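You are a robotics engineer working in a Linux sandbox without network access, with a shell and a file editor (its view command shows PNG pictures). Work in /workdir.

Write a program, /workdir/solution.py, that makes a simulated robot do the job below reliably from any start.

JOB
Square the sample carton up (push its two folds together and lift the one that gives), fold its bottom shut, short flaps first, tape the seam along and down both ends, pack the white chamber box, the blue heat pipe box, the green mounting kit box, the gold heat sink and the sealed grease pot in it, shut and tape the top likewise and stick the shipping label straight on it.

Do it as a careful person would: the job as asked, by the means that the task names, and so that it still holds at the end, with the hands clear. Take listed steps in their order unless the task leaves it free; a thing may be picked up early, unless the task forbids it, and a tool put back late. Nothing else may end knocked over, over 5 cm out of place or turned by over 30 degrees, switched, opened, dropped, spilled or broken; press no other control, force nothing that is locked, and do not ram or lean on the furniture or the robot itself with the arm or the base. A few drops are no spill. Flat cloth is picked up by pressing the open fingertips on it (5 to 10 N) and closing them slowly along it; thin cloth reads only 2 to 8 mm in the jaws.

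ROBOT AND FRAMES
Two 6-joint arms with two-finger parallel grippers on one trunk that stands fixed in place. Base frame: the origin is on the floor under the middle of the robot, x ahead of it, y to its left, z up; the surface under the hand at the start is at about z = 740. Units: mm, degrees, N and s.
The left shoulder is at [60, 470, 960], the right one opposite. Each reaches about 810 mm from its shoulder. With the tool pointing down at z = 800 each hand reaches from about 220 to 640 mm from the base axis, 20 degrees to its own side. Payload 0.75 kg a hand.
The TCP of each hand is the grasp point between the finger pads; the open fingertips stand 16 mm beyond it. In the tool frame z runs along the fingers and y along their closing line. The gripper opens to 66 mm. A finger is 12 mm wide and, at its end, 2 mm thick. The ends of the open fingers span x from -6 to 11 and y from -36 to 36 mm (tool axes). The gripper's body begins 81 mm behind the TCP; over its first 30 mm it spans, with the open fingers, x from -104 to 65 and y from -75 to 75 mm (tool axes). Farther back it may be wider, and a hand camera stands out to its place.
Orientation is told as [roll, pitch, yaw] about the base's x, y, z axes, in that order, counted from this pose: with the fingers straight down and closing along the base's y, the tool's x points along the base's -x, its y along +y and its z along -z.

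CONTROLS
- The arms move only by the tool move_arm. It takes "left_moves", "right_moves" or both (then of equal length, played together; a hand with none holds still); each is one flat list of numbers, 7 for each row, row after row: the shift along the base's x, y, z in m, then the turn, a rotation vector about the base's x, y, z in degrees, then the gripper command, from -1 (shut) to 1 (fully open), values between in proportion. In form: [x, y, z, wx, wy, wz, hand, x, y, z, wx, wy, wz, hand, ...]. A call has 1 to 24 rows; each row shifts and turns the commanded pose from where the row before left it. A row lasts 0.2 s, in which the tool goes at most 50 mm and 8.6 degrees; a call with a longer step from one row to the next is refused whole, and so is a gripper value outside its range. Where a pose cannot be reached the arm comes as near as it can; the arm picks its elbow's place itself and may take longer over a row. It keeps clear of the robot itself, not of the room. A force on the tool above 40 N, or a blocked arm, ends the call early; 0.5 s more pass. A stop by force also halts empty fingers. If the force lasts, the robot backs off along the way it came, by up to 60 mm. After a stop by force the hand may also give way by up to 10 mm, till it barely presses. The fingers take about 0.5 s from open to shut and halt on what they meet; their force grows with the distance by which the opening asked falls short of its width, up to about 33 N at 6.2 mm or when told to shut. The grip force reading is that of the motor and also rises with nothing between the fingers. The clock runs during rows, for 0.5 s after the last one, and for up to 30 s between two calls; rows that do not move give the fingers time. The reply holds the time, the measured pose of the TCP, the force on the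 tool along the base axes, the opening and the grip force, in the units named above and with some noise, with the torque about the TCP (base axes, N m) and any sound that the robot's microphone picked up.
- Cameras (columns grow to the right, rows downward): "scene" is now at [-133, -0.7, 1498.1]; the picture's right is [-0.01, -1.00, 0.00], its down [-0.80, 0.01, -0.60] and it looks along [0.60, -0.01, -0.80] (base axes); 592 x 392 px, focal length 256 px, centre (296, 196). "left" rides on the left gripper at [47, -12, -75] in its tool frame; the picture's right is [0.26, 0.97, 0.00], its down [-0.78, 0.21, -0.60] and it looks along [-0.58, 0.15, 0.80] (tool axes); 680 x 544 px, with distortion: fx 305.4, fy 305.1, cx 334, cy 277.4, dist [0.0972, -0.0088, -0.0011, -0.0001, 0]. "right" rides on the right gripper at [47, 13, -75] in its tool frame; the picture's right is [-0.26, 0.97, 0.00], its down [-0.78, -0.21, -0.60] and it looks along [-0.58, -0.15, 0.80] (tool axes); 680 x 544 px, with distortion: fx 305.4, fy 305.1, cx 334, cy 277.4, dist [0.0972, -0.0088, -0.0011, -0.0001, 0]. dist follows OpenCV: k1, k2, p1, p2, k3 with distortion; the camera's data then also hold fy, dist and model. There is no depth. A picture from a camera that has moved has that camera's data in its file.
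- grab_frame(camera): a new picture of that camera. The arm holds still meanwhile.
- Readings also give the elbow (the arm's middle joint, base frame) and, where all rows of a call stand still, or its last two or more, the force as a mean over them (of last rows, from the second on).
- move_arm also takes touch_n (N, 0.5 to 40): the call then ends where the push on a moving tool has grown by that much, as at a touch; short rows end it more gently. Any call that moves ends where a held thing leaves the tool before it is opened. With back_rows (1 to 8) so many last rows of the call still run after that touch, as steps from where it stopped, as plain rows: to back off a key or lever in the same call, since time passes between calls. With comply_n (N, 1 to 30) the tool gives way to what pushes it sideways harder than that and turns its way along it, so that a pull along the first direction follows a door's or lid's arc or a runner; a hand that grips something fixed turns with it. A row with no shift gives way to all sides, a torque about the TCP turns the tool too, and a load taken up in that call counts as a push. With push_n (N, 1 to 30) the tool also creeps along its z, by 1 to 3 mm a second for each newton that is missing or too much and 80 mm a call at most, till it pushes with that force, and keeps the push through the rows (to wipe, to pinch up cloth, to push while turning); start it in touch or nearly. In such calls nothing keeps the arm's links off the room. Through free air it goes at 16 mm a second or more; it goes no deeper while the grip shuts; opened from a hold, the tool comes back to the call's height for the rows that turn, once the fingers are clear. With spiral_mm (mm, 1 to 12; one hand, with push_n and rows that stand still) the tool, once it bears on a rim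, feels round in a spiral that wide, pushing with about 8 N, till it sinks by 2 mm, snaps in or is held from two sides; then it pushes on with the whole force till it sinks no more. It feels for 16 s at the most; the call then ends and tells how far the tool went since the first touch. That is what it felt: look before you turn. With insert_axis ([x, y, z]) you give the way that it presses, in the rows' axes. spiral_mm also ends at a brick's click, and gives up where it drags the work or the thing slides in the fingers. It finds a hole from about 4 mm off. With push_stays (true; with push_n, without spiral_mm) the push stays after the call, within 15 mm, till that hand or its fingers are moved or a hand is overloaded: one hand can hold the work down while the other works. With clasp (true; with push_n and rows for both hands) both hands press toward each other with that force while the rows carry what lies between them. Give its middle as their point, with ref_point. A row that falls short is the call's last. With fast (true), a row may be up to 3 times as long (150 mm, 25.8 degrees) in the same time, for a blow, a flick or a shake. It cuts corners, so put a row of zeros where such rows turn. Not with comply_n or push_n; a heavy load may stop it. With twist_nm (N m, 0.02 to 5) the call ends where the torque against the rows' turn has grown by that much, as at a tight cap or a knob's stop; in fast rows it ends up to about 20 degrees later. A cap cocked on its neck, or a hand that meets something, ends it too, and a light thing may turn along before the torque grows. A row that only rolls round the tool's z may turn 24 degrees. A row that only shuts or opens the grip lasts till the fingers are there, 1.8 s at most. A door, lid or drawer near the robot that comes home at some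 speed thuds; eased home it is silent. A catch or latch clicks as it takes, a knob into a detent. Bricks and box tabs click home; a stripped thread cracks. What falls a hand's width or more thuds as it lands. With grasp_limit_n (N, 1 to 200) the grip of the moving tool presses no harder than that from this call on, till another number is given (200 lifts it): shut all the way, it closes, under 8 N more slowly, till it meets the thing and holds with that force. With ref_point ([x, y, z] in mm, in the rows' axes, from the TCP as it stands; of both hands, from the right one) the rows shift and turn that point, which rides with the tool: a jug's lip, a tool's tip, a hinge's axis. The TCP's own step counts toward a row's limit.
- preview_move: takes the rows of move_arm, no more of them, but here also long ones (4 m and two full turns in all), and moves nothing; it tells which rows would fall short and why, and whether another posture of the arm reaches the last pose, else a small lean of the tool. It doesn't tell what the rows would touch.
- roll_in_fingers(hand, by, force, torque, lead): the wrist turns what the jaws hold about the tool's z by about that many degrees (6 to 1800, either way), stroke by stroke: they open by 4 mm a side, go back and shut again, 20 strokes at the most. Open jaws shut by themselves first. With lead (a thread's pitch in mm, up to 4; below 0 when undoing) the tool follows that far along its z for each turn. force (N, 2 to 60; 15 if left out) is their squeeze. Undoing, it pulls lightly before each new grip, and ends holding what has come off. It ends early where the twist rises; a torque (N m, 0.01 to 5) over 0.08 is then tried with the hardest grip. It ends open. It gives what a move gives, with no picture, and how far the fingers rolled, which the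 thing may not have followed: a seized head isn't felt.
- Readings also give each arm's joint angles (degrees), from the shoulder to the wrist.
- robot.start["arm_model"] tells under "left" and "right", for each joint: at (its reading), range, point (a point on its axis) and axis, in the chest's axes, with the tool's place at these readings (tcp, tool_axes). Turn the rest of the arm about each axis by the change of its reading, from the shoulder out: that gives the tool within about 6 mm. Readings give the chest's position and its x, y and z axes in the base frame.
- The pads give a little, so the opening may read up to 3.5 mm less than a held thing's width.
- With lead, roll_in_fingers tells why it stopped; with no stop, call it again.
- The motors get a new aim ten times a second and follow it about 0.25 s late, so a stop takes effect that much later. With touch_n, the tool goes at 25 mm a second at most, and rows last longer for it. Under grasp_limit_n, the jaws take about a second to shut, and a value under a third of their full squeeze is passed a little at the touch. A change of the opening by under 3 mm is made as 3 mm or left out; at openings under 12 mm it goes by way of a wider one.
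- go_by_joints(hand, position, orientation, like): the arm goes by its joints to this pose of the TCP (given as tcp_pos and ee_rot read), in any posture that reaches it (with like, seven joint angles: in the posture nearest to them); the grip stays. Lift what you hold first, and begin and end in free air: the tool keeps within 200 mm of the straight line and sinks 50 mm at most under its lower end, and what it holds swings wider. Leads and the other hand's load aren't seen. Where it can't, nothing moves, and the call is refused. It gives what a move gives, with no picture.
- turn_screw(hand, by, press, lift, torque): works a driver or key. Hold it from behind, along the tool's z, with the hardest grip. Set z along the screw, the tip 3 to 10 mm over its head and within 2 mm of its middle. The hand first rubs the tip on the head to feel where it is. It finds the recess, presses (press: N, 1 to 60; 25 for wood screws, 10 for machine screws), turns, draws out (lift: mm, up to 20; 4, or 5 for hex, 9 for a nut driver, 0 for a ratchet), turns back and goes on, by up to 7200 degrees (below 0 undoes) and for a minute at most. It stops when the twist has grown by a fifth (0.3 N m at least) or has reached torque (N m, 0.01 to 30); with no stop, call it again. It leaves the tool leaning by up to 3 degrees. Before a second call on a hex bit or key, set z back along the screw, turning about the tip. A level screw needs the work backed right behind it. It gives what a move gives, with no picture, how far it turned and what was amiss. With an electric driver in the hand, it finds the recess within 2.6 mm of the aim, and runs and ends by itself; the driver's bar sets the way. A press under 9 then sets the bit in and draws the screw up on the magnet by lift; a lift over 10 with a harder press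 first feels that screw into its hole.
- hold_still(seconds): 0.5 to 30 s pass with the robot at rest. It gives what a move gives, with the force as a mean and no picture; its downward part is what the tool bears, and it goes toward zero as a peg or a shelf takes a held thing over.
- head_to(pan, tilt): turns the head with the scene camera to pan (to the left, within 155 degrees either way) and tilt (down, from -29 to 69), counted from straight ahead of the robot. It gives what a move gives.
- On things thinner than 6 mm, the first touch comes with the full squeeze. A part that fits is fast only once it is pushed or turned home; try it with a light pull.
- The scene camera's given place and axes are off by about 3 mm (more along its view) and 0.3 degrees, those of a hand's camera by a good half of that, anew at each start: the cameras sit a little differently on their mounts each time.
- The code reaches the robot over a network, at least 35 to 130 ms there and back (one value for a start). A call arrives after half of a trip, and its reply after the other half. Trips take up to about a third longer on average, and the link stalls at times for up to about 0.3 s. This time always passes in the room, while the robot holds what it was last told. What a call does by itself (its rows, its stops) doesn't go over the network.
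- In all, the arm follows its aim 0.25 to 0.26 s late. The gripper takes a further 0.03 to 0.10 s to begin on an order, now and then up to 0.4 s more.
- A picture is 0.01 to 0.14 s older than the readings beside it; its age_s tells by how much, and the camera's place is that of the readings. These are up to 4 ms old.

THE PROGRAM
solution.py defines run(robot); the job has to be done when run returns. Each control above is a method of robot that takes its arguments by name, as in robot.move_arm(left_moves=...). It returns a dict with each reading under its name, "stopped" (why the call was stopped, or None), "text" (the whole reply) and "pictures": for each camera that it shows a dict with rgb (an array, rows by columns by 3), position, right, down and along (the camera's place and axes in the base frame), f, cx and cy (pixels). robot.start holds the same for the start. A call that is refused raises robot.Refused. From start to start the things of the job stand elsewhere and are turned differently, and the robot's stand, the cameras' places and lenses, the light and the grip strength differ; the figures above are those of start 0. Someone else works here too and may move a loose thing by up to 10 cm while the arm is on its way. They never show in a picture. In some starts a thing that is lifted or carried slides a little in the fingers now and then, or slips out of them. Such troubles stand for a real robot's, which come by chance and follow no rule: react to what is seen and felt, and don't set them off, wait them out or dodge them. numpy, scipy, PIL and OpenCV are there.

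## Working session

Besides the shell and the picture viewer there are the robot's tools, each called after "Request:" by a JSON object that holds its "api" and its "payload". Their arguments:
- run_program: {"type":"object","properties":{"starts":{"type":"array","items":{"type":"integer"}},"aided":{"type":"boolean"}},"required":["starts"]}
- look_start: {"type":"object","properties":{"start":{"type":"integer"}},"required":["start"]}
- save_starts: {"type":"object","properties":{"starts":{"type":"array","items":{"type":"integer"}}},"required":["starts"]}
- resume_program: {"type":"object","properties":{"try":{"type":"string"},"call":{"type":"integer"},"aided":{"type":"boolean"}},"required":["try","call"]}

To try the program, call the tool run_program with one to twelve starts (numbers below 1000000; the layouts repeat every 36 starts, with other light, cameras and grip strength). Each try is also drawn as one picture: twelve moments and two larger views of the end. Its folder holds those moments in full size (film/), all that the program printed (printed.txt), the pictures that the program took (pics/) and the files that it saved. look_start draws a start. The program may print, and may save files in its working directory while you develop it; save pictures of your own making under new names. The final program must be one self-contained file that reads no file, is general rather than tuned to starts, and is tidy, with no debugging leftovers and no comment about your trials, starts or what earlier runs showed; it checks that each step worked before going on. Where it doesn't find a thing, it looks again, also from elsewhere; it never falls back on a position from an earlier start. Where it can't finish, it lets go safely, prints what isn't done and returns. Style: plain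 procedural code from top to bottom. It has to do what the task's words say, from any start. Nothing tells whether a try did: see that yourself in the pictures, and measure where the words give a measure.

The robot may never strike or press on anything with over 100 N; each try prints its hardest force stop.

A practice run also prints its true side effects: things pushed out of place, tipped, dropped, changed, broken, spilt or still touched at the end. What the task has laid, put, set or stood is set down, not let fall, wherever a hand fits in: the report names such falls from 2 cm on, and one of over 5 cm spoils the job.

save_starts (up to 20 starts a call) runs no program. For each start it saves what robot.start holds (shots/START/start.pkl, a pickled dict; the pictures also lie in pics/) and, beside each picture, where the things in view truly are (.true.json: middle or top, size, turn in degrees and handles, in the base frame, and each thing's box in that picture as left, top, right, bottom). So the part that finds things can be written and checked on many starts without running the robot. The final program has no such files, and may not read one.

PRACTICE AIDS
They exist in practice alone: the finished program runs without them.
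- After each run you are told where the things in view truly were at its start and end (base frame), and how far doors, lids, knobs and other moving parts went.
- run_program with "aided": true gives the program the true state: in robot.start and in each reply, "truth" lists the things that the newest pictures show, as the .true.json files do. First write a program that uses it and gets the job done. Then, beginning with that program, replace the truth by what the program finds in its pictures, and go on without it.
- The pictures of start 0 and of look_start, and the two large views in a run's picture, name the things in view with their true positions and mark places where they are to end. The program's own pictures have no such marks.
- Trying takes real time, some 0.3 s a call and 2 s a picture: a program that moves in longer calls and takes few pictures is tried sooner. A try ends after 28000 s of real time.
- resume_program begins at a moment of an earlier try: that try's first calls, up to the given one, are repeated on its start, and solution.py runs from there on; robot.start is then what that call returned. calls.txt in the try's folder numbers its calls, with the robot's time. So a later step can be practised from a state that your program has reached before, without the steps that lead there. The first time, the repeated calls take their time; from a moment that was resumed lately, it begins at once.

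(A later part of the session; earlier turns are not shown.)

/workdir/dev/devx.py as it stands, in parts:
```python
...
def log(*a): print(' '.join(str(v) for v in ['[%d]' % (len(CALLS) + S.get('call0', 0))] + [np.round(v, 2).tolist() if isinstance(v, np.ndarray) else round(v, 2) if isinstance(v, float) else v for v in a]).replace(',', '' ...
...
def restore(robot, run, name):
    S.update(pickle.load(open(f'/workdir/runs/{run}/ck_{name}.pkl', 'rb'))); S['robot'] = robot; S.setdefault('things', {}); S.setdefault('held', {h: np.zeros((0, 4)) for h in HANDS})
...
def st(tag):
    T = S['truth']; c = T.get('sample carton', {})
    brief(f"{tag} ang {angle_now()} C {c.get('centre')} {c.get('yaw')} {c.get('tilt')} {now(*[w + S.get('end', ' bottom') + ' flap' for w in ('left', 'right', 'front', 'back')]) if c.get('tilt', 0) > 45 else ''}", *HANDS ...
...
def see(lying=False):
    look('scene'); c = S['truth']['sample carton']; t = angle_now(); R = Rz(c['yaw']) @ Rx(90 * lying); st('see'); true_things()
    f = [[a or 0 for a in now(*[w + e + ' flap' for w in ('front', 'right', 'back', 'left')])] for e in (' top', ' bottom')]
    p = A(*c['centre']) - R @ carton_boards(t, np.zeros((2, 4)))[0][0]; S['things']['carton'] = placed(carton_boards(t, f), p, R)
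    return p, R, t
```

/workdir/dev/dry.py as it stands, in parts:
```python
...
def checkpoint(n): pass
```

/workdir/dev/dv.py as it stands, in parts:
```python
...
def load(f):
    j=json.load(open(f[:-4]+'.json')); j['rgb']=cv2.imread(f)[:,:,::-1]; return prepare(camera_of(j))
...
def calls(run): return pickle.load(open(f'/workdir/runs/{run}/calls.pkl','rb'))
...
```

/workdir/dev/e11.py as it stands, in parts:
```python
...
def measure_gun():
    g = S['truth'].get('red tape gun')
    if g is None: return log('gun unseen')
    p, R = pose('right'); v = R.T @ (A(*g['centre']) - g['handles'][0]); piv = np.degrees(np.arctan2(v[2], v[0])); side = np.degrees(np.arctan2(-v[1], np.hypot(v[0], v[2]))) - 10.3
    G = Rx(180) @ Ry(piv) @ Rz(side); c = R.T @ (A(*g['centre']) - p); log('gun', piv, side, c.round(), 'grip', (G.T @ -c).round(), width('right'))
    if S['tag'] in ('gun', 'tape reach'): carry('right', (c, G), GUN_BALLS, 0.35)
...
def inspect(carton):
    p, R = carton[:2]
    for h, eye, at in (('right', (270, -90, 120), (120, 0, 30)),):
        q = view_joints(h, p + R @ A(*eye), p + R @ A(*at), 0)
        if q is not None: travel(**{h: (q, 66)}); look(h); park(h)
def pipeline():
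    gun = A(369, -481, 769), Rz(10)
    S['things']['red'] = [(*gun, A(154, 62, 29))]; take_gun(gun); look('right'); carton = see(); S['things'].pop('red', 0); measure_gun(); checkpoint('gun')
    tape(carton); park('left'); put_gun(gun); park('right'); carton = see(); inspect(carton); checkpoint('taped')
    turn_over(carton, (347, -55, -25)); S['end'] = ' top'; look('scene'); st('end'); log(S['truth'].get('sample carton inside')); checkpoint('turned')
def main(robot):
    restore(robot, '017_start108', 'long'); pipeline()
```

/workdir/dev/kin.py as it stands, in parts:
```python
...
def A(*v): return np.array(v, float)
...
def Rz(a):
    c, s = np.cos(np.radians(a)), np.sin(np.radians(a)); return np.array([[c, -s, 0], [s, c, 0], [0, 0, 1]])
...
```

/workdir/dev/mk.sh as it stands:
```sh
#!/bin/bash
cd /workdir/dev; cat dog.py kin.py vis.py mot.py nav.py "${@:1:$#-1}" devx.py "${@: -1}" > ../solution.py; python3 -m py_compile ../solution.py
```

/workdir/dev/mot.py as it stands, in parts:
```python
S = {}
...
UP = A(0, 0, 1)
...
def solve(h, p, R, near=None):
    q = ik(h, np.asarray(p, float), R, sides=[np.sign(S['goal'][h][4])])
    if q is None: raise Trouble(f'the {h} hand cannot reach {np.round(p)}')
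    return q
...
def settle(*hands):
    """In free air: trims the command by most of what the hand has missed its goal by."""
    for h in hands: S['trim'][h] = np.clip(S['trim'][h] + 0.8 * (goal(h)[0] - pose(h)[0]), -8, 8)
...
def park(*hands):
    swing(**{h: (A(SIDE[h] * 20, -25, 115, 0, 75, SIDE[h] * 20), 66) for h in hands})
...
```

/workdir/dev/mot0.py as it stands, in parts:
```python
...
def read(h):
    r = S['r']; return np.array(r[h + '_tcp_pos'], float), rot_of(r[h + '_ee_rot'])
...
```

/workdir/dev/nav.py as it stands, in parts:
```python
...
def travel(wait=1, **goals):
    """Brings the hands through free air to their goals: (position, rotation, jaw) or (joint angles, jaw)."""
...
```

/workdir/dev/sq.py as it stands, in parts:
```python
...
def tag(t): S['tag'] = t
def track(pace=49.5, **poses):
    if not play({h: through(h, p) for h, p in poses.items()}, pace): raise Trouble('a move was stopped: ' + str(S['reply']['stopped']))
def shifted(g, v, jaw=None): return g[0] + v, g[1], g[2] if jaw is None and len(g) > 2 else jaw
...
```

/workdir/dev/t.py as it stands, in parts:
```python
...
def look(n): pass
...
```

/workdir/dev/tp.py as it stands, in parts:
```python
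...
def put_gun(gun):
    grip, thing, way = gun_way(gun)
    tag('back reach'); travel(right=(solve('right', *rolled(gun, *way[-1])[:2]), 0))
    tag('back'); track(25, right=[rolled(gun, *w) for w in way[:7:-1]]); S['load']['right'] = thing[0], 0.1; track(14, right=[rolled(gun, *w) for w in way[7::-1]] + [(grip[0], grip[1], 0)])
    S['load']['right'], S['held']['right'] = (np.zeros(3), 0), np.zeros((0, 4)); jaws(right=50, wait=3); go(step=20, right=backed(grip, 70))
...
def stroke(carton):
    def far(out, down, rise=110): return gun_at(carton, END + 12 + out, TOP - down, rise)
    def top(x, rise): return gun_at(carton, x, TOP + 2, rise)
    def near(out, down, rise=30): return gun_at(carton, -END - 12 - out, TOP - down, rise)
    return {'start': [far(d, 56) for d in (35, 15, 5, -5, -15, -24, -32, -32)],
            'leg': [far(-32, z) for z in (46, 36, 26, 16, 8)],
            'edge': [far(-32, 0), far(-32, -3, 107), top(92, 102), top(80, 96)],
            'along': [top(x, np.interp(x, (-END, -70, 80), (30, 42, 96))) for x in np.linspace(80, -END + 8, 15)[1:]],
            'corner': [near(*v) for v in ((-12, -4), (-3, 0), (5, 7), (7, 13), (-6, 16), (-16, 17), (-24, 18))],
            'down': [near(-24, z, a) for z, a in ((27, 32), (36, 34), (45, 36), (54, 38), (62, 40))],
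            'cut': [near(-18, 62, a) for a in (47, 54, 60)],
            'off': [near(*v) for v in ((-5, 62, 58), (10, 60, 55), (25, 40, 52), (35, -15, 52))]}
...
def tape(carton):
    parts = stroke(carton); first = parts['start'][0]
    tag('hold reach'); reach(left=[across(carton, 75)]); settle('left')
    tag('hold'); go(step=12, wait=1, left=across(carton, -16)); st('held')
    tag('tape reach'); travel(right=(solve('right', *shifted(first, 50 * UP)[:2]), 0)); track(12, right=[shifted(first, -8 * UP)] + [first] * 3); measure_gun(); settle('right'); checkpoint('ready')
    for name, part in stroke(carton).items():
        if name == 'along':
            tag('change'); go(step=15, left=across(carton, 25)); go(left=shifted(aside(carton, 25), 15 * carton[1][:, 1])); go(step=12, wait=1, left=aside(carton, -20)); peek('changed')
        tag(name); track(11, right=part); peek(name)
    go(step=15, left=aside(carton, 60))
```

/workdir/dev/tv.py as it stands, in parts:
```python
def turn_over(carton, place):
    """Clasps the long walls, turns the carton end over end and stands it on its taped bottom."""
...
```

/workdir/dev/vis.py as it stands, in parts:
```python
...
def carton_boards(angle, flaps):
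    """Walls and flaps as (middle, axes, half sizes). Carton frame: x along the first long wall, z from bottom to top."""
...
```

```bash
cd /workdir/dev; cat nav.py devx.py dog.py vis.py dry.py t.py t2.py strip.py
```

```text
HAND_BALLS = np.array([(x, y, -96, 19) for x in (-11, 11) for y in (-62, -31, 0, 31, 62)] + [(-86, 0, -113, 27), (-60, 0, -112, 22), (-35, 0, -112, 20), (47, -10, -90, 21), (47, 10, -90, 21), (0, 0, -130, 37), (0, 0, -165, 37), (0, 0, -200, 37)], float)
FINGER_BALLS = np.array([(2.5, 2, 10, 6.5), (2.5, 4, -2, 8), (2.5, 6, -16, 10), (2.5, 8, -34, 13), (2.5, 12, -57, 18)], float)
def block(low, high): return (A(*low) + A(*high)) / 2, np.eye(3), (A(*high) - A(*low)) / 2
ROOM = {'table': [block((-400, -900, 600), (1400, 900, TABLE))], 'robot': [block((-420, -640, 700), (177, 640, 833)), block((-300, -60, 800), (-110, 60, 1600))]}
def turned(axis, degrees):
    c, s = np.cos(np.radians(degrees)), np.sin(np.radians(degrees)); M = np.zeros((len(c), 3, 3)); i, j = (axis + 1) % 3, (axis + 2) % 3
    M[:, axis, axis] = 1; M[:, i, i] = M[:, j, j] = c; M[:, j, i] = s; M[:, i, j] = -s
    return M
def balls(h, Q, jaw=None, fingers=True):
    """Balls that cover the arm and what it holds, for each row of joint angles: their middles and radii."""
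    Q = np.atleast_2d(Q); jaw = S['jaw'][h] if jaw is None else jaw
    R2 = turned(2, Q[:, 0]) @ turned(1, Q[:, 1]); R3 = R2 @ turned(1, Q[:, 2]); R6 = R3 @ turned(2, Q[:, 3]) @ turned(1, Q[:, 4]) @ turned(2, Q[:, 5])
    elbow = shoulder(h) + R2 @ A(59.55, 0, 300); wrist = elbow + 300 * R3[:, :, 2]; finger = FINGER_BALLS + A(0, jaw / 2, 0, 0)
    own = np.vstack([HAND_BALLS] + [finger, finger * A(1, -1, 1, 1), S['held'][h]] * fingers)
    hand = wrist[:, None] + (own[:, :3] + A(0, 0, 199.7)) @ R6.transpose(0, 2, 1)
    arm = np.stack([elbow + (wrist - elbow) * t for t in np.linspace(0, 0.86, 7)] + [shoulder(h) + (elbow - shoulder(h)) * t for t in (0.4, 0.6, 0.8)], 1)
    return np.concatenate([hand, arm], 1), np.r_[own[:, 3], [34] * 10]
def box_gap(P, boxes):
    C, B, H = (np.array(v) for v in zip(*boxes))
    d = np.abs((P.reshape(1, -1, 3) - C[:, None]) @ B) - H[:, None]
    return (np.linalg.norm(np.maximum(d, 0), axis=-1) + np.minimum(d.max(-1), 0)).min(0).reshape(P.shape[:-1])
def arms_gap(one, other):
    (P, r), (U, s) = one, other
    return (np.linalg.norm(P[:, :, None] - U[:, None], axis=-1) - r[:, None] - s).min((1, 2))
def obstacles(*but): return [b for name, boxes in {**ROOM, **S['things']}.items() if name not in but for b in boxes]
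def clearance(h, Q, boxes, jaw=None, fingers=True):
    P, r = balls(h, Q, jaw, fingers)
    return (box_gap(P, boxes) - r).min(1)
def other(h): return HANDS[h == 'left']
def joint_rows(h, corners):
    """Joint angles, a row apart, on straight lines between the corners."""
    out = []
    for a, b in zip(corners, corners[1:]):
        P = balls(h, np.linspace(a, b, 7), fingers=False)[0]; R = [fk(h, q) for q in np.linspace(a, b, 7)]
        n = max([np.abs(b - a).max() / 12] + [6 * max(np.linalg.norm(u[0] - v[0]) / 45, np.linalg.norm(rvof(u[1] @ v[1].T)) / 7.8) for u, v in zip(R, R[1:])])
        out += list(np.linspace(a, b, int(n) + 2)[1:])
    return out
def route(h, end, beside, jaw):
    """Corners of a short way by the joints that keeps clear of all things and of the other arm at the given angles."""
    start = S['goal'][h]; boxes = obstacles(); rival = balls(other(h), beside); dice = np.random.default_rng(1); weight = A(1, 1.2, 0.8, 0.4, 0.5, 0.3)
    def gaps(Q):
        mine = balls(h, Q, jaw)
        return np.minimum((box_gap(mine[0], boxes) - mine[1]).min(1), arms_gap(mine, rival) - 10)
    near = np.minimum(gaps([start, end]) - 2, 25)
    def free(a, b):
        Q = np.linspace(a, b, int(np.abs((b - a) * weight).sum() / 2.5) + 3)
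        wanted = np.minimum(*(np.minimum(25, g + 0.8 * np.abs((Q - q) * weight).sum(1)) for g, q in zip(near, (start, end))))
        return np.all(gaps(Q) >= wanted)
    if free(start, end): return [start, end]
    trees = [[[start]], [[end]]]
    for tries in range(400):
        side = tries % 2; tree = trees[side]; spread = min(1, 0.25 + tries / 80); root = tree[dice.integers(len(tree)) if tries > 60 else 0]
        via = root[-1] + (trees[1 - side][0][0] - root[-1]) * dice.uniform(0, 0.7) + spread * (A(SIDE[h] * -8, -22, 0, 0, 0, 0) + dice.normal(size=6) * A(16, 14, 20, 18, 18, 18))
        via = np.clip(via, (-120, -70, 30, -170, -100, -170), (120, 65, 150, 170, 118, 170)); via[4] = np.sign(root[-1][4]) * max(22, abs(via[4]))
        if not free(root[-1], via): continue
        tree.append(root + [via])
        for mate in sorted(trees[1 - side], key=lambda w: np.abs((w[-1] - via) * weight).sum() + 30 * len(w))[:3]:
            if free(via, mate[-1]):
                way = tree[-1] + mate[::-1]
                return way[::-1] if side else way
    raise Trouble(f'the {h} hand finds no free way')
def travel(wait=1, **goals):
    """Brings the hands through free air to their goals: (position, rotation, jaw) or (joint angles, jaw)."""
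    ends = {h: g[0] if len(g[0]) == 6 else solve(h, g[0], g[1]) for h, g in goals.items()}
    def rows(h, beside):
        jaw = goals[h][-1]; S['trim'][h] = np.zeros(3)
        return [(q, jaw) for q in joint_rows(h, route(h, ends[h], beside, max(S['jaw'][h], jaw or 0))) + [ends[h]] * wait]
    if len(goals) == 2 and all(ends[h][4] * S['goal'][h][4] > 0 for h in goals):
        paths = {h: rows(h, PARKED[other(h)]) for h in goals}; n = max(len(p) for p in paths.values())
        gap = arms_gap(*(balls(h, [p[min(i, len(p) - 1)][0] for i in range(n)]) for h, p in paths.items()))
        if gap.min() >= min(30, gap[0] - 2, gap[-1] - 2): return play(paths)
    for h in sorted(goals, key=lambda h: -arms_gap(balls(h, ends[h]), balls(other(h), S['goal'][other(h)]))[0]):
        path = rows(h, S['goal'][other(h)]); bend = np.array([q[4] for q, _ in path]) * np.sign(S['goal'][h][4])
        if bend[-1] < 0:
            first, last = np.argmax(bend < 10), np.argmax(bend < max(-12, bend[-1] + 0.01))
            if not ((first == 0 or play({h: path[:first]})) and jump(h, path[last][0])): return False
            path = path[last:]
        if not play({h: path}): return False
    return True
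PARKED = {h: A(SIDE[h] * 20, -25, 115, 0, 75, SIDE[h] * 20) for h in HANDS}
def park(*hands): return travel(**{h: (PARKED[h], None if S['load'][h][1] else 66) for h in hands})
np.set_printoptions(suppress=True, linewidth=220, precision=1)
CALLS = []; LOG = open('log.txt', 'w')
def log(*a): print(' '.join(str(v) for v in ['[%d]' % (len(CALLS) + S.get('call0', 0))] + [np.round(v, 2).tolist() if isinstance(v, np.ndarray) else round(v, 2) if isinstance(v, float) else v for v in a]).replace(',', '').replace('.0 ', ' ').replace('.0]', ']'), file=LOG, flush=True)
class Spy:
    def __init__(s, robot): s.r = robot; s.start = robot.start; s.Refused = robot.Refused
    def __getattr__(s, name):
        def call(**kw):
            r = getattr(s.r, name)(**kw)
            if 'truth' in r: S['truth'] = {t['name']: t for t in r['truth']}
            if name != 'preview_move':
                CALLS.append((name, {k: v for k, v in kw.items()}, {k: v for k, v in r.items() if k not in ('pictures', 'text')}, pickle.loads(pickle.dumps({k: S.get(k) for k in ('aim', 'goal', 'offset', 'fix')}))))
                if r['stopped']: log('STOP', r['stopped'])
                extra = [l for l in r['text'].splitlines() if not any(l.startswith(k) for k in ('time_s', 'left_', 'right_', 'chest', 'head pan', 'left joints', 'right joints', 'taken', 'stops so far'))]
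                if extra and not r['stopped']: log('TEXT', ' | '.join(extra)[:300])
            return r
        return call
def start_no(): return int(os.getcwd().split('start')[-1].split('_')[0])
def show(tag, *hands):
    for h in hands:
        p, R = pose(h); g, G = goal(h)
        log(tag, h[0], 'p', p.round(0), 'err', (p - g).round(1), rvof(R @ G.T).round(1), 'F', force(h), 'w', width(h), 'q', joints(h).round(0))
def carton_truth(tag=''):
    T = S.get('truth', {}); c = T.get('sample carton')
    log(tag, 'carton', (c['centre'], c['yaw'], c['tilt']) if c else None, {n[14:].replace(' flap', '').replace('bottom', 'b').replace('top', 't'): t['now'] for n, t in T.items() if 'now' in t})
def checkpoint(name):
    n = len(CALLS) + S.get('call0', 0)
    pickle.dump({**{k: v for k, v in S.items() if k != 'robot'}, 'call0': n}, open(f'ck_{name}.pkl', 'wb')); log('CHECKPOINT', name, os.path.basename(os.getcwd()), n)
def restore(robot, run, name):
    S.update(pickle.load(open(f'/workdir/runs/{run}/ck_{name}.pkl', 'rb'))); S['robot'] = robot; S.setdefault('things', {}); S.setdefault('held', {h: np.zeros((0, 4)) for h in HANDS})
def cached(robot):
    """skip the calibration: take it from an earlier run on the same layout"""
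    import glob
    begin(robot); anchor('left'); anchor('right'); park(*HANDS); S['reply'] = robot.head_to(pan=0, tilt=52)
    n = start_no(); fs = sorted(glob.glob(f'/workdir/runs/*_start{n}/ck_cal.pkl')); fs = [f for f in fs if f.split('/')[3] >= '007'] or sorted(glob.glob(f'/workdir/runs/*_start{n % 36}/ck_cal.pkl'))
    K = pickle.load(open(fs[-1], 'rb')); S['offset'] = K['offset']; S['flat'] = K['flat']
    if fs[-1].split('/')[3].endswith(f'start{n}'): S['fix'] = K['fix']
    for h in HANDS: S['goal'][h] = S['goal'][h] + S['offset'][h]
    return S['flat']
def now(*names): return [S['truth'].get('sample carton ' + n, {}).get('now') for n in names]
def brief(tag, *hands): log(tag, *[v for h in hands for v in (h[0], (pose(h)[0] - goal(h)[0]).round().astype(int), force(h).round().astype(int))])
def run(robot):
    watchdog(WATCH)
    try: main(Spy(robot))
    except Trouble as e: log('TROUBLE', e); traceback.print_exc(file=LOG); print('TROUBLE', e)
    finally: pickle.dump(CALLS, open('calls.pkl', 'wb'))
def true_things():
    for n, t in S['truth'].items():
        if 'size' in t and 'carton' not in n:
            if 'label' in n: S['things']['feeder'] = [(A(*t['centre']) + Rz(t['yaw']) @ A(0, 14, -38), Rz(t['yaw']), A(60, 72, 38))]
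            elif 'tape' not in n or 'gun' in n: S['things'][n.split()[0]] = [(A(*t['centre']), Rz(t['yaw']), A(*t['size']) / 2)]
    S['things']['leaflet'] = [(A(760, 0, 873), Ry(20), A(12, 300, 150))]
def st(tag):
    T = S['truth']; c = T.get('sample carton', {})
    brief(f"{tag} ang {angle_now()} C {c.get('centre')} {c.get('yaw')} {c.get('tilt')} {now(*[w + S.get('end', ' bottom') + ' flap' for w in ('left', 'right', 'front', 'back')]) if c.get('tilt', 0) > 45 else ''}", *HANDS)
def angle_now():
    l, b, r = now('left wall', 'back wall', 'right wall'); return l if l is not None else r if r is not None else 180 - b if b is not None else 90
def see(lying=False):
    look('scene'); c = S['truth']['sample carton']; t = angle_now(); R = Rz(c['yaw']) @ Rx(90 * lying); st('see'); true_things()
    f = [[a or 0 for a in now(*[w + e + ' flap' for w in ('front', 'right', 'back', 'left')])] for e in (' top', ' bottom')]
    p = A(*c['centre']) - R @ carton_boards(t, np.zeros((2, 4)))[0][0]; S['things']['carton'] = placed(carton_boards(t, f), p, R)
    return p, R, t
import threading, os, sys, traceback
def watchdog(seconds):
    main = threading.main_thread().ident
    def bark():
        print('WATCHDOG'); traceback.print_stack(sys._current_frames()[main], file=sys.stdout); sys.stdout.flush(); os._exit(3)
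    t = threading.Timer(seconds, bark); t.daemon = True; t.start()
from scipy.ndimage import map_coordinates
TABLE = 740.0
LONG, WIDE, CARD, FLAP = 240.0, 170.0, 3.9, 86.3
HALF = (50.7, 46.8, 50.7, 46.8)
def carton_boards(angle, flaps):
    """Walls and flaps as (middle, axes, half sizes). Carton frame: x along the first long wall, z from bottom to top."""
    u = A(np.cos(np.radians(angle)), np.sin(np.radians(angle)), 0)
    ex, ez = A(1, 0, 0), A(0, 0, 1)
    boards = []
    lift = CARD * max(0.0, u[0]) / 2
    for i, (along, mid, length) in enumerate(((ex, -u * WIDE / 2 - A(0, lift, 0), LONG), (u, ex * LONG / 2 - A(0, lift, 0), WIDE), (-ex, u * WIDE / 2 + A(0, lift, 0), LONG), (-u, -ex * LONG / 2 + A(0, lift, 0), WIDE))):
        inward = np.cross(ez, along)
        boards.append((mid, np.column_stack([along, inward, ez]), A(length / 2 + (0 if angle < 30 else CARD / 2), CARD / 2, HALF[i])))
        for end, sign in enumerate((-1, 1)):
            a = np.radians(flaps[end][i]); out = sign * ez * np.cos(a) + inward * np.sin(a)
            boards.append((mid + sign * ez * HALF[i] + out * FLAP / 2, np.column_stack([along, np.cross(out, along), out]), A(length / 2 - CARD, CARD / 2, FLAP / 2)))
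    return boards
def placed(boards, p, R): return [(p + R @ c, R @ B, s) for c, B, s in boards]
def edge_marks(boards, gap):
    marks = []
    for i, (c, B, s) in enumerate(boards):
        for k in range(3):
            if s[k] < 5: continue
            n = max(2, int(2 * s[k] / gap))
            for a in (-1, 1):
                for b in (-1, 1):
                    v = np.zeros((n, 5)); v[:, 0] = i; v[:, 1] = k
                    v[:, 2 + k] = (np.arange(n) + 0.5) / n * 2 - 1; v[:, 2 + (k + 1) % 3] = a; v[:, 2 + (k + 2) % 3] = b
                    marks.append(v)
    return np.vstack(marks)
def mark_points(boards, marks):
    C, B, H = (np.array(v) for v in zip(*boards)); i = marks[:, 0].astype(int)
    return C[i] + np.einsum('nij,nj->ni', B[i], H[i] * marks[:, 2:]), B[i, :, marks[:, 1].astype(int)]
def first_hit(boards, origin, D):
    C, B, H = (np.array(v) for v in zip(*boards))
    o = np.einsum('bij,bi->bj', B, origin - C)[:, None]; d = np.einsum('bij,ni->bnj', B, D); d[np.abs(d) < 1e-9] = 1e-9
    t1, t2 = (-H[:, None] - o) / d, (H[:, None] - o) / d
    lo, hi = np.minimum(t1, t2).max(2), np.maximum(t1, t2).min(2)
    lo = np.where((lo <= hi) & (lo > 0), lo, np.inf)
    return lo.min(0), lo.argmin(0)
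def prepare(cam):
    f = cv2.GaussianBlur(cam['rgb'].astype(np.float32), (0, 0), 0.7)
    r, b, light = f[..., 0], f[..., 2], f.max(2)
    grey = (light > 90) & (light < 248) & (r < 1.45 * b) & (b < 1.3 * r)
    cast = np.median(r[grey] / b[grey]) if grey.sum() > 100 else 1.1
    cam['warm'] = r - cast * b
    cam['share'] = cam['warm'] / (r + 12)
    cam['light'] = light
    cam['dark'] = 0.3 * np.percentile(light, 90)
    return cam
def outline(cam, boards, marks):
    P, T = mark_points(boards, marks); D = P - cam['p']; far = np.linalg.norm(D, axis=1, keepdims=True)
    uv = project(cam, P); h, w = cam['light'].shape
    keep = (uv[:, 0] > 3) & (uv[:, 0] < w - 4) & (uv[:, 1] > 3) & (uv[:, 1] < h - 4) & (D @ cam['R'][:, 2] > 0.45 * far[:, 0])
    P, T, D, far, uv, marks = P[keep], T[keep], D[keep], far[keep], uv[keep], marks[keep]
    N = np.cross(D / far, T); size = np.linalg.norm(N, axis=1, keepdims=True); N = N / np.maximum(size, 1e-6)
    hit = [np.isfinite(first_hit(boards, cam['p'], D + N * s)[0]) for s in (0.25, -0.25, 6, -6)]
    N = N * np.where(hit[0], -1, 1)[:, None]
    keep = (hit[0] != hit[1]) & np.where(hit[0], ~hit[3], ~hit[2]) & (size[:, 0] > 0.25)
    t = project(cam, P + T) - uv; n = np.column_stack([t[:, 1], -t[:, 0]]); n /= np.linalg.norm(n, axis=1, keepdims=True) + 1e-9
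    n *= np.sign(((project(cam, P + N) - uv) * n).sum(1))[:, None]
    return marks[keep], uv[keep], n[keep]
def find_edges(cam, uv, n, reach):
    s = np.arange(-reach - 4, reach + 4.1, 0.5); at = uv[:, None] + n[:, None] * s[:, None]
    warm, share, light = (map_coordinates(cam[k], [at[..., 1], at[..., 0]], order=1, mode='constant', cval=0) for k in ('warm', 'share', 'light'))
    m = len(s); i = np.arange(8, m - 8)
    good = (share[:, i - 5] > 0.22) & (share[:, i - 8] > 0.22) & (share[:, i + 7] < 0.6 * share[:, i - 6]) & (share[:, i + 7] < 0.25) & (light[:, i + 7] > cam['dark']) & (warm[:, i - 5] > 12)
    a, b, c = (warm[:, i + j - 2] - warm[:, i + j + 2] for j in (-1, 0, 1))
    score = np.where(good & (b >= a) & (b >= c), b * (1 - 0.3 * np.abs(s[i]) / reach), 0)
    at = np.arange(len(uv)), score.argmax(1)
    return score[at] > 4, s[i][at[1]] + 0.25 * (a - c)[at] / np.minimum((a - 2 * b + c)[at], -1e-6)
def fit_outline(scene, x0, spread, reaches, gap=14, start=None):
    """scene(x) gives the cameras and the boards; x is fitted so that the outline lies on the card's edge."""
    x = np.array(x0 if start is None else start, float); spread = np.asarray(spread, float)
    marks = edge_marks(scene(x)[1], gap)
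    for reach in reaches:
        cams, boards = scene(x); found = []; total = 0
        for cam in cams:
            m, uv, n = outline(cam, boards, marks); total += len(m)
            ok, s = find_edges(cam, uv, n, reach) if len(m) else (np.zeros(0, bool), np.zeros(0))
            found.append((m[ok], (uv + n * s[:, None])[ok], n[ok]))
        def miss(x):
            cams, boards = scene(x)
            return np.concatenate([((project(cam, mark_points(boards, m)[0]) - uv) * n).sum(1) for cam, (m, uv, n) in zip(cams, found)])
        e = miss(x)
        if len(e) < 8: return x, 0, 9.0, total
        J = np.column_stack([(miss(x + d) - e) / 0.01 for d in np.diag(spread) * 0.01]); step = np.zeros(len(x)); soft = max(0.6, reach / 4)
        for _ in range(6):
            w = 1 / (1 + ((e + J @ step) / soft) ** 2) / (2 * soft) ** 2
            step = np.linalg.solve(J.T @ (J * w[:, None]) + np.eye(len(x)), -J.T @ (w * e) - (x - x0) / spread)
        x = x + step * spread
    e = miss(x)
    return x, int((np.abs(e) < 1.5).sum()), float(np.median(np.abs(e))), total
def flat_pose(x, y, yaw):
    return A(x, y, TABLE + 6.9), Rz(yaw) @ Rx(90)
"""dry run: exec solution pieces with a kinematic stand-in; reports joint trouble and collisions"""
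import sys,os,json
exec(open('/workdir/dev/dv.py').read()); exec(open('/workdir/dev/nav.py').read())
def lib(*fs):
    for f in fs: exec(open(f'/workdir/dev/{f}.py').read(),globals())
def things_of(T):
    B={}
    for n,t in T.items():
        if 'size' in t and 'carton' not in n:
            if 'label' in n: B['feeder']=[(A(*t['centre'])+Rz(t['yaw'])@A(0,14,-38),Rz(t['yaw']),A(60,72,38))]
            else: B[n.split()[0]]=[(A(*t['centre']),Rz(t['yaw']),A(*t['size'])/2)]
    B['leaflet']=[(A(760,0,873),Ry(20),A(12,300,150))]
    return B
def layout(st):
    T=truth(st); l=T['sample carton left wall']; yaw=T['sample carton inside']['yaw']
    return np.r_[A(*l['centre'][:2])+120*(Rz(yaw)@A(1,0,0))[:2],yaw],things_of(T)
TRACE=[]
def play(paths,pace=0,**o):
    n=max(len(p) for p in paths.values())
    for i in range(n):
        for h,p in paths.items():
            q,j=p[min(i,len(p)-1)]; S['goal'][h]=q
            if j is not None: S['jaw'][h]=j
        TRACE.append((S.get('tag'),dict(S['goal']),dict(S['jaw']),dict(S['things']),dict(S['held'])))
    return True
def jump(h,q): return play({h:[(q,None)]})
def pose(h): return goal(h)
def dry_begin(things={}):
    TRACE.clear(); S.update(offset={h:np.zeros(6) for h in HANDS},jaw={h:66 for h in HANDS},goal=dict(PARKED),trim={h:np.zeros(3) for h in HANDS},load={h:(0,0) for h in HANDS},tag='',things=dict(things),held={h:np.zeros((0,4)) for h in HANDS})
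def report(but=(),fingers=False):
    tags=[]
    for x in TRACE:
        if x[0] not in tags: tags.append(x[0])
    for t in tags:
        idx=[i for i,x in enumerate(TRACE) if x[0]==t]; o=f'{t:10s} n{len(idx)}'; S['held']=TRACE[idx[-1]][4]; Qs={}
        for h in HANDS:
            Q=Qs[h]=np.array([TRACE[i][1][h] for i in ([idx[0]-1] if idx[0] else [])+idx]); B={**ROOM,**TRACE[idx[-1]][3]}
            m=sorted((clearance(h,Q,b,TRACE[idx[-1]][2][h],fingers).min(),n) for n,b in B.items() if n not in but)
            o+=f" | {h[0]} {Q[-1].round().astype(int).tolist()} q5>{np.abs(Q[:,4]).min():.0f} q3>{Q[:,2].min():.0f} dq{np.abs(np.diff(Q,axis=0)).max() if len(Q)>1 else 0:.0f} {m[0][1]} {m[0][0]:.0f} {m[1][1]} {m[1][0]:.0f}".replace(', ',' ')
        print(o,f"gap {arms_gap(*(balls(h,Qs[h],TRACE[idx[-1]][2][h]) for h in HANDS)).min():.0f}")
def width(h): return 0
def st(t): pass
def checkpoint(n): pass
exec(open('/workdir/dev/dry.py').read()); lib('sq','tp','e11')
flat,B=layout(0); dry_begin(B); S['truth']=truth(0)
def brief(*a): pass
S['truth']['red tape gun']=0
def rest(s): pass
def peek(t): pass
def look(n): pass
def log(*a): print(*a)
def measure_gun():
    if S['tag']=='gun':
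        c,G=S['in hand']; print(c, np.round(G-Rx(180)@Ry(-12),2).ravel())
c=standing(345,-50,-25)
seq=iter([(c,90,54),(c,90,90),(c,90,90),(c,90,90)])
def see(l=False):
    c,f,g=next(seq); S['things']['carton']=placed(carton_boards(90,[[0]*4,[g,f,g,f]]),*c[:2]); return c
try: pipeline()
except Trouble as x: print(x)
report(fingers=False)
exec(open('/workdir/dev/dry.py').read()); lib('sq','tp','tv')
def brief(*a): pass
def peek(*a): pass
def measure_gun(): pass
def up(x,y,yaw): return A(x,y,TABLE+CARD/2+HALF[0]),Rz(yaw),90
gun=(A(369,-481,769),Rz(10))
for pl in ((347,-55,-25),(370,-55,-25),(370,-55,-32),(390,-70,-30)):
    c=standing(347,-55,-25); dry_begin({'carton':placed(carton_boards(90,[[0]*4,[90]*4]),*c[:2]),'leaflet':[(A(760,0,873),Ry(20),A(12,300,150))]}); print(pl)
    try:
        turn_over(c,pl); u=up(*pl); S['things']['carton']=placed(carton_boards(90,[[90]*4,[90]*4]),*u[:2]); S['things']['red']=[(*gun,A(154,62,29))]; tag('park'); park('left'); take_gun(gun); tape(u)
    except Trouble as e: print(e)
    TRACE[:]=[x for x in TRACE if x[0] in (('turn','turn off') if 1 else ())+('start','along','down','cut')]; report(but=('carton',))
"""strip.py run [x0 y0 x1 y1] : all pictures of a run on one sheet (scene cropped)"""
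import cv2,numpy as np,sys,glob
run=glob.glob(f'/workdir/runs/{sys.argv[1]}*')[0]; sel=sys.argv[2].split(',') if len(sys.argv)>2 and sys.argv[2]!='all' else None
x0,y0,x1,y1=map(int,sys.argv[3].split(',')) if len(sys.argv)>3 else (180,100,420,300)
fs=sorted(glob.glob(run+'/pics/*.png')); fs=[fs[int(i)] for i in sel] if sel else fs
ims=[]
for f in fs:
    im=cv2.imread(f); im=im[y0:y1,x0:x1] if 'scene' in f else im
    im=cv2.resize(im,(480,400),interpolation=cv2.INTER_CUBIC if 'scene' in f else cv2.INTER_AREA); cv2.putText(im,f.split('/')[-1][:-4],(4,16),0,0.5,(0,255,255),1); ims.append(im)
c=min(4,len(ims)) if len(ims)!=6 else 3
while len(ims)%c: ims.append(ims[0]*0)
cv2.imwrite('/workdir/v/a.png',np.vstack([np.hstack(ims[i:i+c]) for i in range(0,len(ims),c)]))
```

```bash
cd /workdir; cat runs/021_start108/log.txt | head -60
```

```text
[48] at gun r [1 1 2] [2 -4 16]
[49] shut r [2 1 1] [-2 -2 17]
[50] rolled r [1 0 -1] [-6 4 1]
[53] see ang 90 C [312 -132 876] -25 90 [88.1 88.7 51.7 51.2] l [0 1 8] [3 -2 -2] r [-1 2 -3] [7 -5 -9]
[53] gun -4.7 -0.5 [48 -15 -10] grip [-49 -16 -6] 21.9
[53] CHECKPOINT gun 021_start108 53
[55] held ang 89.8 C [312 -132 876] -25 90 [90.1 90.1 89.7 90.3] l [-1 -5 17] [-1 -7 20] r [-2 3 -1] [5 -4 -9]
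[57] gun -4.09 -0.29 [42 -26 -8] grip [-43 -26 -5] 21.9
[57] CHECKPOINT ready 021_start108 57
[58] start M -0.91 w 22.6 ang 89.6 C [312 -132 876] -25 90 [90.1 90.1 89.6 90.3] l [-1 -5 17] [-3 -1 18] r [7 -9 2] [16 2 -8]
[59] TEXT heard: rip
[59] leg M -0.78 w 22.6 ang 89.6 C [312 -132 876] -25 90 [90.1 90.1 89.6 90.3] l [-1 -5 17] [-2 -1 18] r [6 -6 -1] [7 -2 -12]
[60] TEXT heard: rip
[60] edge M -0.94 w 24.1 ang 89.6 C [312 -132 876] -25 90 [90.1 90.1 89.7 90.3] l [-1 -5 17] [-2 -2 17] r [9 -9 0] [15 2 -6]
[63] changed M -0.31 w 22.8 ang 87.7 C [286 -34 876] -57 90 [90 90 52.6 90.3] l [3 -2 19] [-8 12 15] r [3 -4 -1] [10 3 -6]
[65] TEXT heard: snap
[65] along M -0.85 w 23.6 ang 87.7 C [278 -38 876] -58 90 [90 90.8 5.6 90.3] l [-4 -7 18] [-6 6 15] r [10 -3 20] [6 -8 7]
[66] corner M 0.22 w 21.9 ang 87.7 C [282 -36 876] -58 90 [90.1 90.8 43.5 90.3] l [-1 -5 19] [-3 6 14] r [-3 -2 7] [-4 11 -8]
[67] down M -0.45 w 21.9 ang 87.7 C [281 -41 876] -57 90 [90.1 90.8 64.3 90.3] l [-2 -7 19] [-3 3 13] r [-7 0 16] [-3 6 9]
[68] cut M 0.42 w 21.9 ang 87.9 C [284 -40 876] -56 90 [90.1 90.8 64.8 90.3] l [1 -5 19] [0 4 13] r [-13 1 17] [-7 10 -3]
[69] off M 0.17 w 21.9 ang 87.8 C [283 -41 876] -56 90 [90.2 90.7 32.6 90.3] l [-1 -7 19] [0 2 17] r [1 -1 -1] [1 2 -12]
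[81] see ang 88.6 C [277 -40 876] -57 90 [88.1 88.7 32.5 53.4] l [-4 3 -3] [3 -1 0] r [-1 0 0] [3 1 -6]
[84] CHECKPOINT taped 021_start108 84
[84] TROUBLE the left hand cannot follow the way from [470.  79. 953.]
```

```bash
cd /workdir; python3 - <<'E'
import pickle,glob
for r in ('018','019','020','021'):
    f=glob.glob(f'runs/{r}*/calls.pkl')
    if not f: continue
    C=pickle.load(open(f[0],'rb'))
    last=[c for c in C if 'truth' in c[2]][-1][2]['truth']
    print(r,[t['name'] for t in last])
    for c in C[::-1]:
        T=[t for t in c[2].get('truth',[]) if 'tape' in t['name'] and 'gun' not in t['name']]
        if T: print(T); break
E
cat runs/020*/log.txt | cut -c1-200 | head -40; ls runs/021_start108; cat runs/021_start108/*.txt | tail -5 | cut -c1-300
```

```text
018 ['sample carton', 'white chamber box', 'sample carton inside', 'blue heat pipe box', 'green mounting kit box', 'gold heat sink', 'sealed grease pot', 'shipping label', 'sample carton front bottom flap', 'red tape gun', 'sample carton right bottom flap', 'sample carton right wall', 'sample carton front top flap', 'sample carton left bottom flap', 'sample carton back bottom flap', 'sample carton back wall']
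019 ['sample carton', 'white chamber box', 'sample carton inside', 'blue heat pipe box', 'green mounting kit box', 'gold heat sink', 'sealed grease pot', 'shipping label', 'sample carton front bottom flap', 'red tape gun', 'sample carton right bottom flap', 'sample carton right wall', 'sample carton front top flap', 'sample carton left bottom flap', 'sample carton back bottom flap', 'sample carton back wall']
020 ['sample carton', 'white chamber box', 'sample carton inside', 'blue heat pipe box', 'gold heat sink', 'sealed grease pot', 'shipping label', 'red tape gun', 'sample carton back bottom flap', 'sample carton front bottom flap', 'sample carton left bottom flap', 'sample carton back wall', 'sample carton left wall', 'sample carton left top flap', 'sample carton front top flap', 'label feeder']
021 ['sample carton', 'white chamber box', 'sample carton inside', 'blue heat pipe box', 'green mounting kit box', 'gold heat sink', 'sealed grease pot', 'shipping label', 'red tape gun', 'sample carton left wall', 'sample carton left bottom flap', 'sample carton right wall', 'sample carton right bottom flap', 'sample carton front bottom flap', 'sample carton back bottom flap', 'sample carton left top flap']
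[69] see ang 89.8 C [310 -137 876] -24 90 [None None 90.2 90.3] l [-1 -3 14] [0 3 12] r [3 -3 9] [3 -8 2]
[70] TEXT heard: rip
[70] (-9 -20 40) M 0.87 w 22.6 r [-6 -2 2] [-5 12 -10]
[71] TEXT heard: snap
[71] (-9 -6 40) M 0.87 w 22.8 r [-2 -1 -1] [-3 3 -14]
[72] TEXT heard: rip snap
[72] (-9 np.float64(-70.0) 40) M 0.47 w 23 r [-10 -1 8] [-6 4 4]
[73] down ang 89.8 C [312 -138 876] -24 90 [90 None 90.1 90.3] l [0 -4 15] [0 1 12] r [-10 -1 8] [-6 4 4]
[73] gun -4.58 -6.38 [50 -16 -4] grip [-48 -22 -0] 23.0
[73] CHECKPOINT down 020_start108 73
[74] (-9 -70 50) M 0.72 w 23 r [-15 0 11] [-10 12 -6]
[75] (-9 -70 60) M 0.97 w 23 r [-18 0 18] [-10 12 -1]
[76] (-9 -70 70) M 1.00 w 23.4 r [-17 1 25] [-10 11 4]
[77] cut ang 89.9 C [316 -139 876] -23 90 [None None 90.1 90.3] l [2 -4 15] [3 0 11] r [-17 1 25] [-10 11 4]
[77] gun -6.06 -7.76 [47 -19 -6] grip [-45 -25 -1] 23.4
[78] (10 -76 70) M 0.34 w 23.4 r [-11 1 22] [-6 -3 8]
[79] (25 -82 70) M 0.16 w 23.4 r [-9 0 18] [-5 -4 8]
[80] (45 -82 60) M 0.10 w 22.2 r [4 -5 3] [1 -8 0]
[81] (70 -70 50) M 0.25 w 22 r [2 -5 1] [1 -8 0]
[82] (100 -50 40) M 0.24 w 22 r [2 -4 2] [4 -8 -1]
[83] (130 -10 40) M 0.25 w 22 r [1 -4 0] [-1 0 -12]
[85] free ang 89.9 C [316 -137 876] -23 90 [90 None 90.1 90.3] l [1 -1 4] [-2 2 -6] r [1 -4 2] [0 2 -11]
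[85] gun -0.66 -3.06 [51 -22 1] grip [-50 -24 2] 22.0
calls.pkl
calls.txt
ck_gun.pkl
ck_ready.pkl
ck_taped.pkl
film
film.png
log.txt
pics
printed.txt
solution.py
[69] off M 0.17 w 21.9 ang 87.8 C [283 -41 876] -56 90 [90.2 90.7 32.6 90.3] l [-1 -7 19] [0 2 17] r [1 -1 -1] [1 2 -12]
[81] see ang 88.6 C [277 -40 876] -57 90 [88.1 88.7 32.5 53.4] l [-4 3 -3] [3 -1 0] r [-1 0 0] [3 1 -6]
[84] CHECKPOINT taped 021_start108 84
[84] TROUBLE the left hand cannot follow the way from [470.  79. 953.]
TROUBLE the left hand cannot follow the way from [470.  79. 953.]
```

View /workdir/start0/pics/000_scene.png

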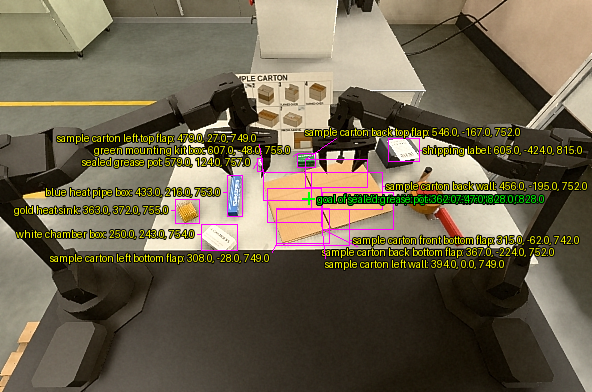

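```bash
cd /workdir/dev; python3 - <<'E'
s=open('tp.py').read()
s=s.replace("'edge': [far(-32, 0), far(-32, -3, 107), top(92, 102), top(80, 96)],","'edge': [far(*v) for v in ((-32, 0), (-31, -8), (-30, -15), (-29, -21), (-29, -21), (-29, -10), (-29, -1))] + [top(92, 102), top(80, 96)],")
s=s.replace("""    tag('tape reach'); travel(right=(solve('right', *shifted(first, 50 * UP)[:2]), 0)); track(12, right=[shifted(first, -8 * UP)] + [first] * 3); measure_gun(); settle('right'); checkpoint('ready')
""","""    tag('tape reach'); travel(right=(solve('right', *shifted(first, 50 * UP)[:2]), 0)); track(12, right=[shifted(first, -8 * UP)] + [first] * 3); measure_gun(); settle('right'); checkpoint('ready')
    tape2(carton)
def tape2(carton):
""")
open('tp.py','w').write(s)
s=open('e11.py').read()
s=s[:s.index('def pipeline')]+'''def main(robot):
    restore(robot, '021_start108', 'ready'); gun = A(369, -481, 769), Rz(10)
    c = S['truth']['sample carton']; R = Rz(c['yaw']); carton = A(*c['centre']) - R @ carton_boards(90, np.zeros((2, 4)))[0][0], R, 90
    tape2(carton); park('left'); put_gun(gun); park('right'); carton = see(); inspect(carton); checkpoint('taped')
    turn_over(carton, (347, -55, -25)); S['end'] = ' top'; look('scene'); st('end'); log(S['truth'].get('sample carton inside')); checkpoint('turned')
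'''
open('e11.py','w').write(s)
E
./mk.sh sq.py tp.py tv.py e11.py; python3 - <<'E'
import pickle,glob,numpy as np
for f in sorted(glob.glob('/workdir/runs/007*/ck_cal.pkl')):
    K=pickle.load(open(f,'rb')); print(f.split('/')[3], {h:np.round(v,2).tolist() for h,v in K['offset'].items()})
E
```

```text
007_start0 {'left': [0.6, 0.09, -0.11, -0.96, 1.94, 0.23], 'right': [1.14, -0.24, -0.15, -1.91, 1.3, -0.24]}
007_start1 {'left': [0.26, 0.32, -0.22, -1.41, 0.38, 0.85], 'right': [0.44, 0.12, 0.07, -2.68, 1.53, -1.8]}
007_start108 {'left': [0.53, 0.01, 0.01, -1.08, 1.9, 0.27], 'right': [1.08, -0.15, -0.05, -1.9, 1.13, -0.36]}
007_start36 {'left': [0.61, 0.02, -0.01, -1.2, 1.96, 0.23], 'right': [1.0, -0.04, -0.16, -1.98, 1.19, -0.26]}
007_start5 {'left': [0.16, 0.02, -0.27, -1.24, 0.11, 0.63], 'right': [-0.13, -0.15, -0.1, -1.04, 0.93, -2.33]}
007_start72 {'left': [0.57, 0.08, 0.0, -1.14, 2.03, 0.19], 'right': [1.04, -0.32, -0.14, -1.94, 1.38, -0.16]}
```

Request:
{"api": "resume_program", "payload": {"try": "021_start108", "call": 57, "aided": true}}

```text
start 108: the program ran to its end; ended at 214 s after 35 calls; force stops 0; side effects: none; picture: runs/022_start108/film.png
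truly, at the start (base frame, mm): sample carton middle [404.0, -34.0, 742.0], turned -72.0 degrees; white chamber box middle [250.0, 243.0, 754.0], turned -126.0 degrees; sample carton inside top [362.0, -47.0, 828.0], turned -72.0 degrees; blue heat pipe box middle [433.0, 216.0, 753.0], turned -177.0 degrees; green mounting kit box middle [607.0, -48.0, 755.0], turned -88.0 degrees; gold heat sink middle [363.0, 372.0, 755.0], turned -146.0 degrees; sealed grease pot middle [579.0, 124.0, 757.0], turned -157.0 degrees; shipping label middle [605.0, -424.0, 815.0], turned -77.0 degrees; sample carton back bottom flap middle [367.0, -224.0, 752.0], turned to 0.0 degrees (shut 90.0, open 0.0); sample carton front bottom flap middle [315.0, -62.0, 742.0], turned to 0.0 degrees (shut 90.0, open 0.0); sample carton left bottom flap middle [308.0, -28.0, 749.0], turned to 0.0 degrees (shut 90.0, open 0.0); sample carton back wall middle [456.0, -195.0, 752.0], turned to 178.0 degrees (shut 90.0, open 0.0); sample carton left wall middle [394.0, 0.0, 749.0], turned to 2.0 degrees (shut 90.0, open 0.0); sample carton back top flap middle [546.0, -167.0, 752.0], turned to 0.0 degrees (shut 90.0, open 0.0); sample carton front top flap middle [494.0, -5.0, 742.0], turned to 0.0 degrees (shut 90.0, open 0.0); sample carton left top flap middle [479.0, 27.0, 749.0], turned to 0.0 degrees (shut 90.0, open 0.0)
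truly, at the end (base frame, mm): sample carton middle [312.0, -126.0, 792.0], turned 155.0 degrees; white chamber box middle [250.0, 243.0, 754.0], turned -126.0 degrees; sample carton inside top [348.0, -48.0, 748.0], turned 155.0 degrees; blue heat pipe box middle [433.0, 216.0, 753.0], turned -177.0 degrees; green mounting kit box middle [607.0, -48.0, 755.0], turned -88.0 degrees; gold heat sink middle [363.0, 372.0, 755.0], turned -146.0 degrees; sealed grease pot middle [579.0, 124.0, 757.0], turned -157.0 degrees; shipping label middle [605.0, -424.0, 815.0], turned -77.0 degrees; sample carton back top flap middle [384.0, 31.0, 886.0], turned to 0.4 degrees (shut 90.0, open 0.0); sample carton front top flap middle [311.0, -127.0, 886.0], turned to -0.9 degrees (shut 90.0, open 0.0); sample carton back wall middle [384.0, 31.0, 792.0], turned to 90.5 degrees (shut 90.0, open 0.0); sample carton left top flap middle [458.0, -99.0, 882.0], turned to -0.1 degrees (shut 90.0, open 0.0); sample carton right top flap middle [238.0, 4.0, 882.0], turned to 0.1 degrees (shut 90.0, open 0.0); sample carton back bottom flap middle [366.0, -8.0, 742.0], turned to 90.2 degrees (shut 90.0, open 0.0); sample carton front bottom flap middle [330.0, -87.0, 742.0], turned to 90.1 degrees (shut 90.0, open 0.0); sample carton left wall middle [458.0, -99.0, 792.0], turned to 89.5 degrees (shut 90.0, open 0.0)
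truly, parts that move: sample carton back bottom flap turns from 90 (shut) to 0 (open) degrees: 0 at the start, 0 to 90.3 on the way, 90.2 at the end; sample carton front bottom flap turns from 90 (shut) to 0 (open) degrees: 0 at the start, 0 to 90.3 on the way, 90.1 at the end; sample carton left bottom flap turns from 90 (shut) to 0 (open) degrees: 0 at the start, 0 to 90.1 on the way, 89.9 at the end; sample carton back wall turns from 90 (shut) to 0 (open) degrees: 178 at the start, 90 to 178 on the way, 90.5 at the end; sample carton left wall turns from 90 (shut) to 0 (open) degrees: 2 at the start, 2 to 90 on the way, 89.5 at the end; sample carton back top flap turns from 90 (shut) to 0 (open) degrees: 0 at the start, 0 to 0.4 on the way, 0.4 at the end; sample carton front top flap turns from 90 (shut) to 0 (open) degrees: 0 at the start, -2.7 to 9 on the way, -0.9 at the end; sample carton left top flap turns from 90 (shut) to 0 (open) degrees: 0 at the start, -0.1 to 0 on the way, -0.1 at the end
```

```bash
cd /workdir; cat runs/022*/log.txt | cut -c1-200; python3 dev/strip.py 022 all
```

```text
[58] start M -0.93 w 22.6 ang 89.6 C [312 -132 876] -25 90 [90.1 90.1 89.6 90.3] l [-1 -5 17] [-2 -2 20] r [7 -9 2] [16 1 -8]
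[59] TEXT heard: rip
[59] leg M -0.78 w 22.6 ang 89.6 C [312 -132 876] -25 90 [90.1 90.1 89.6 90.3] l [-1 -5 17] [-1 0 17] r [6 -6 -1] [5 -2 -12]
[60] TEXT heard: rip rip rip
[60] edge M 0.20 w 22 ang 89.6 C [312 -131 876] -25 90 [90.1 90.1 90.3 90.3] l [-1 -5 17] [-2 -2 18] r [2 -2 10] [10 4 -3]
[63] changed M 0.22 w 22 ang 89.6 C [308 -140 876] -25 90 [90 90 90.2 90.3] l [-1 -4 20] [-4 7 17] r [0 -2 9] [6 3 -4]
[64] TEXT heard: rip rip rip
[65] TEXT heard: rip rip rip
[65] along M -0.62 w 21.9 ang 89.6 C [308 -141 876] -25 90 [90 90 90.2 90.3] l [-2 -5 20] [0 4 18] r [2 -2 10] [2 -9 3]
[66] TEXT heard: rip
[66] corner M 0.92 w 23.6 ang 89.6 C [308 -142 876] -24 90 [90 90 90.2 90.3] l [-1 -6 20] [0 3 18] r [-7 -1 3] [-6 12 -8]
[67] down M 0.42 w 23.4 ang 89.6 C [308 -142 876] -24 90 [90 90 90.2 90.3] l [-1 -6 20] [0 2 17] r [-13 1 7] [-8 4 4]
[68] cut M 0.86 w 23.4 ang 89.6 C [309 -142 876] -24 90 [90 90 90.2 90.3] l [-1 -6 20] [0 2 16] r [-15 1 15] [-8 11 -4]
[69] off M 0.16 w 23.4 ang 89.6 C [309 -142 876] -24 90 [90 90 90.2 90.3] l [-1 -6 20] [0 4 18] r [2 -2 0] [1 2 -12]
[72] TEXT heard: snap
[81] see ang 89.6 C [312 -136 876] -24 90 [90 None 90.2 90.3] l [-4 4 -3] [3 -1 0] r [0 1 0] [4 1 -5]
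[84] CHECKPOINT taped 022_start108 84
[87] clasped ang 89.6 C [322 -128 876] -26 90 [90 90 90.2 90.3] l [22 22 -1] [-5 31 7] r [2 -8 -2] [-16 -30 13]
[88] lifted ang 89.6 C [318 -127 932] -28 86 [90 90 90.2 90.3] l [23 20 4] [18 13 -2] r [-2 -7 -10] [0 -13 -14]
[90] led ang 89.5 C [314 -120 792] 154 88 [89.9 89.9 90.1 90.2] l [23 22 -2] [-2 26 6] r [-7 -6 -8] [-12 -22 7]
[91] free ang 89.5 C [312 -126 792] 155 90 [89.9 None 90.1 90.2] l [2 2 0] [-3 0 -5] r [-1 -1 -1] [0 0 -8]
[92] end ang 89.5 C [312 -126 792] 155 90 [-0.1 0.1 -0.9 0.4] l [2 2 0] [-3 0 -5] r [-1 -1 -1] [0 0 -8]
[92] {'name': 'sample carton inside' 'top': [348 -48 748] 'size': [228 158] 'yaw': 155.0}
[92] CHECKPOINT turned 022_start108 92
```

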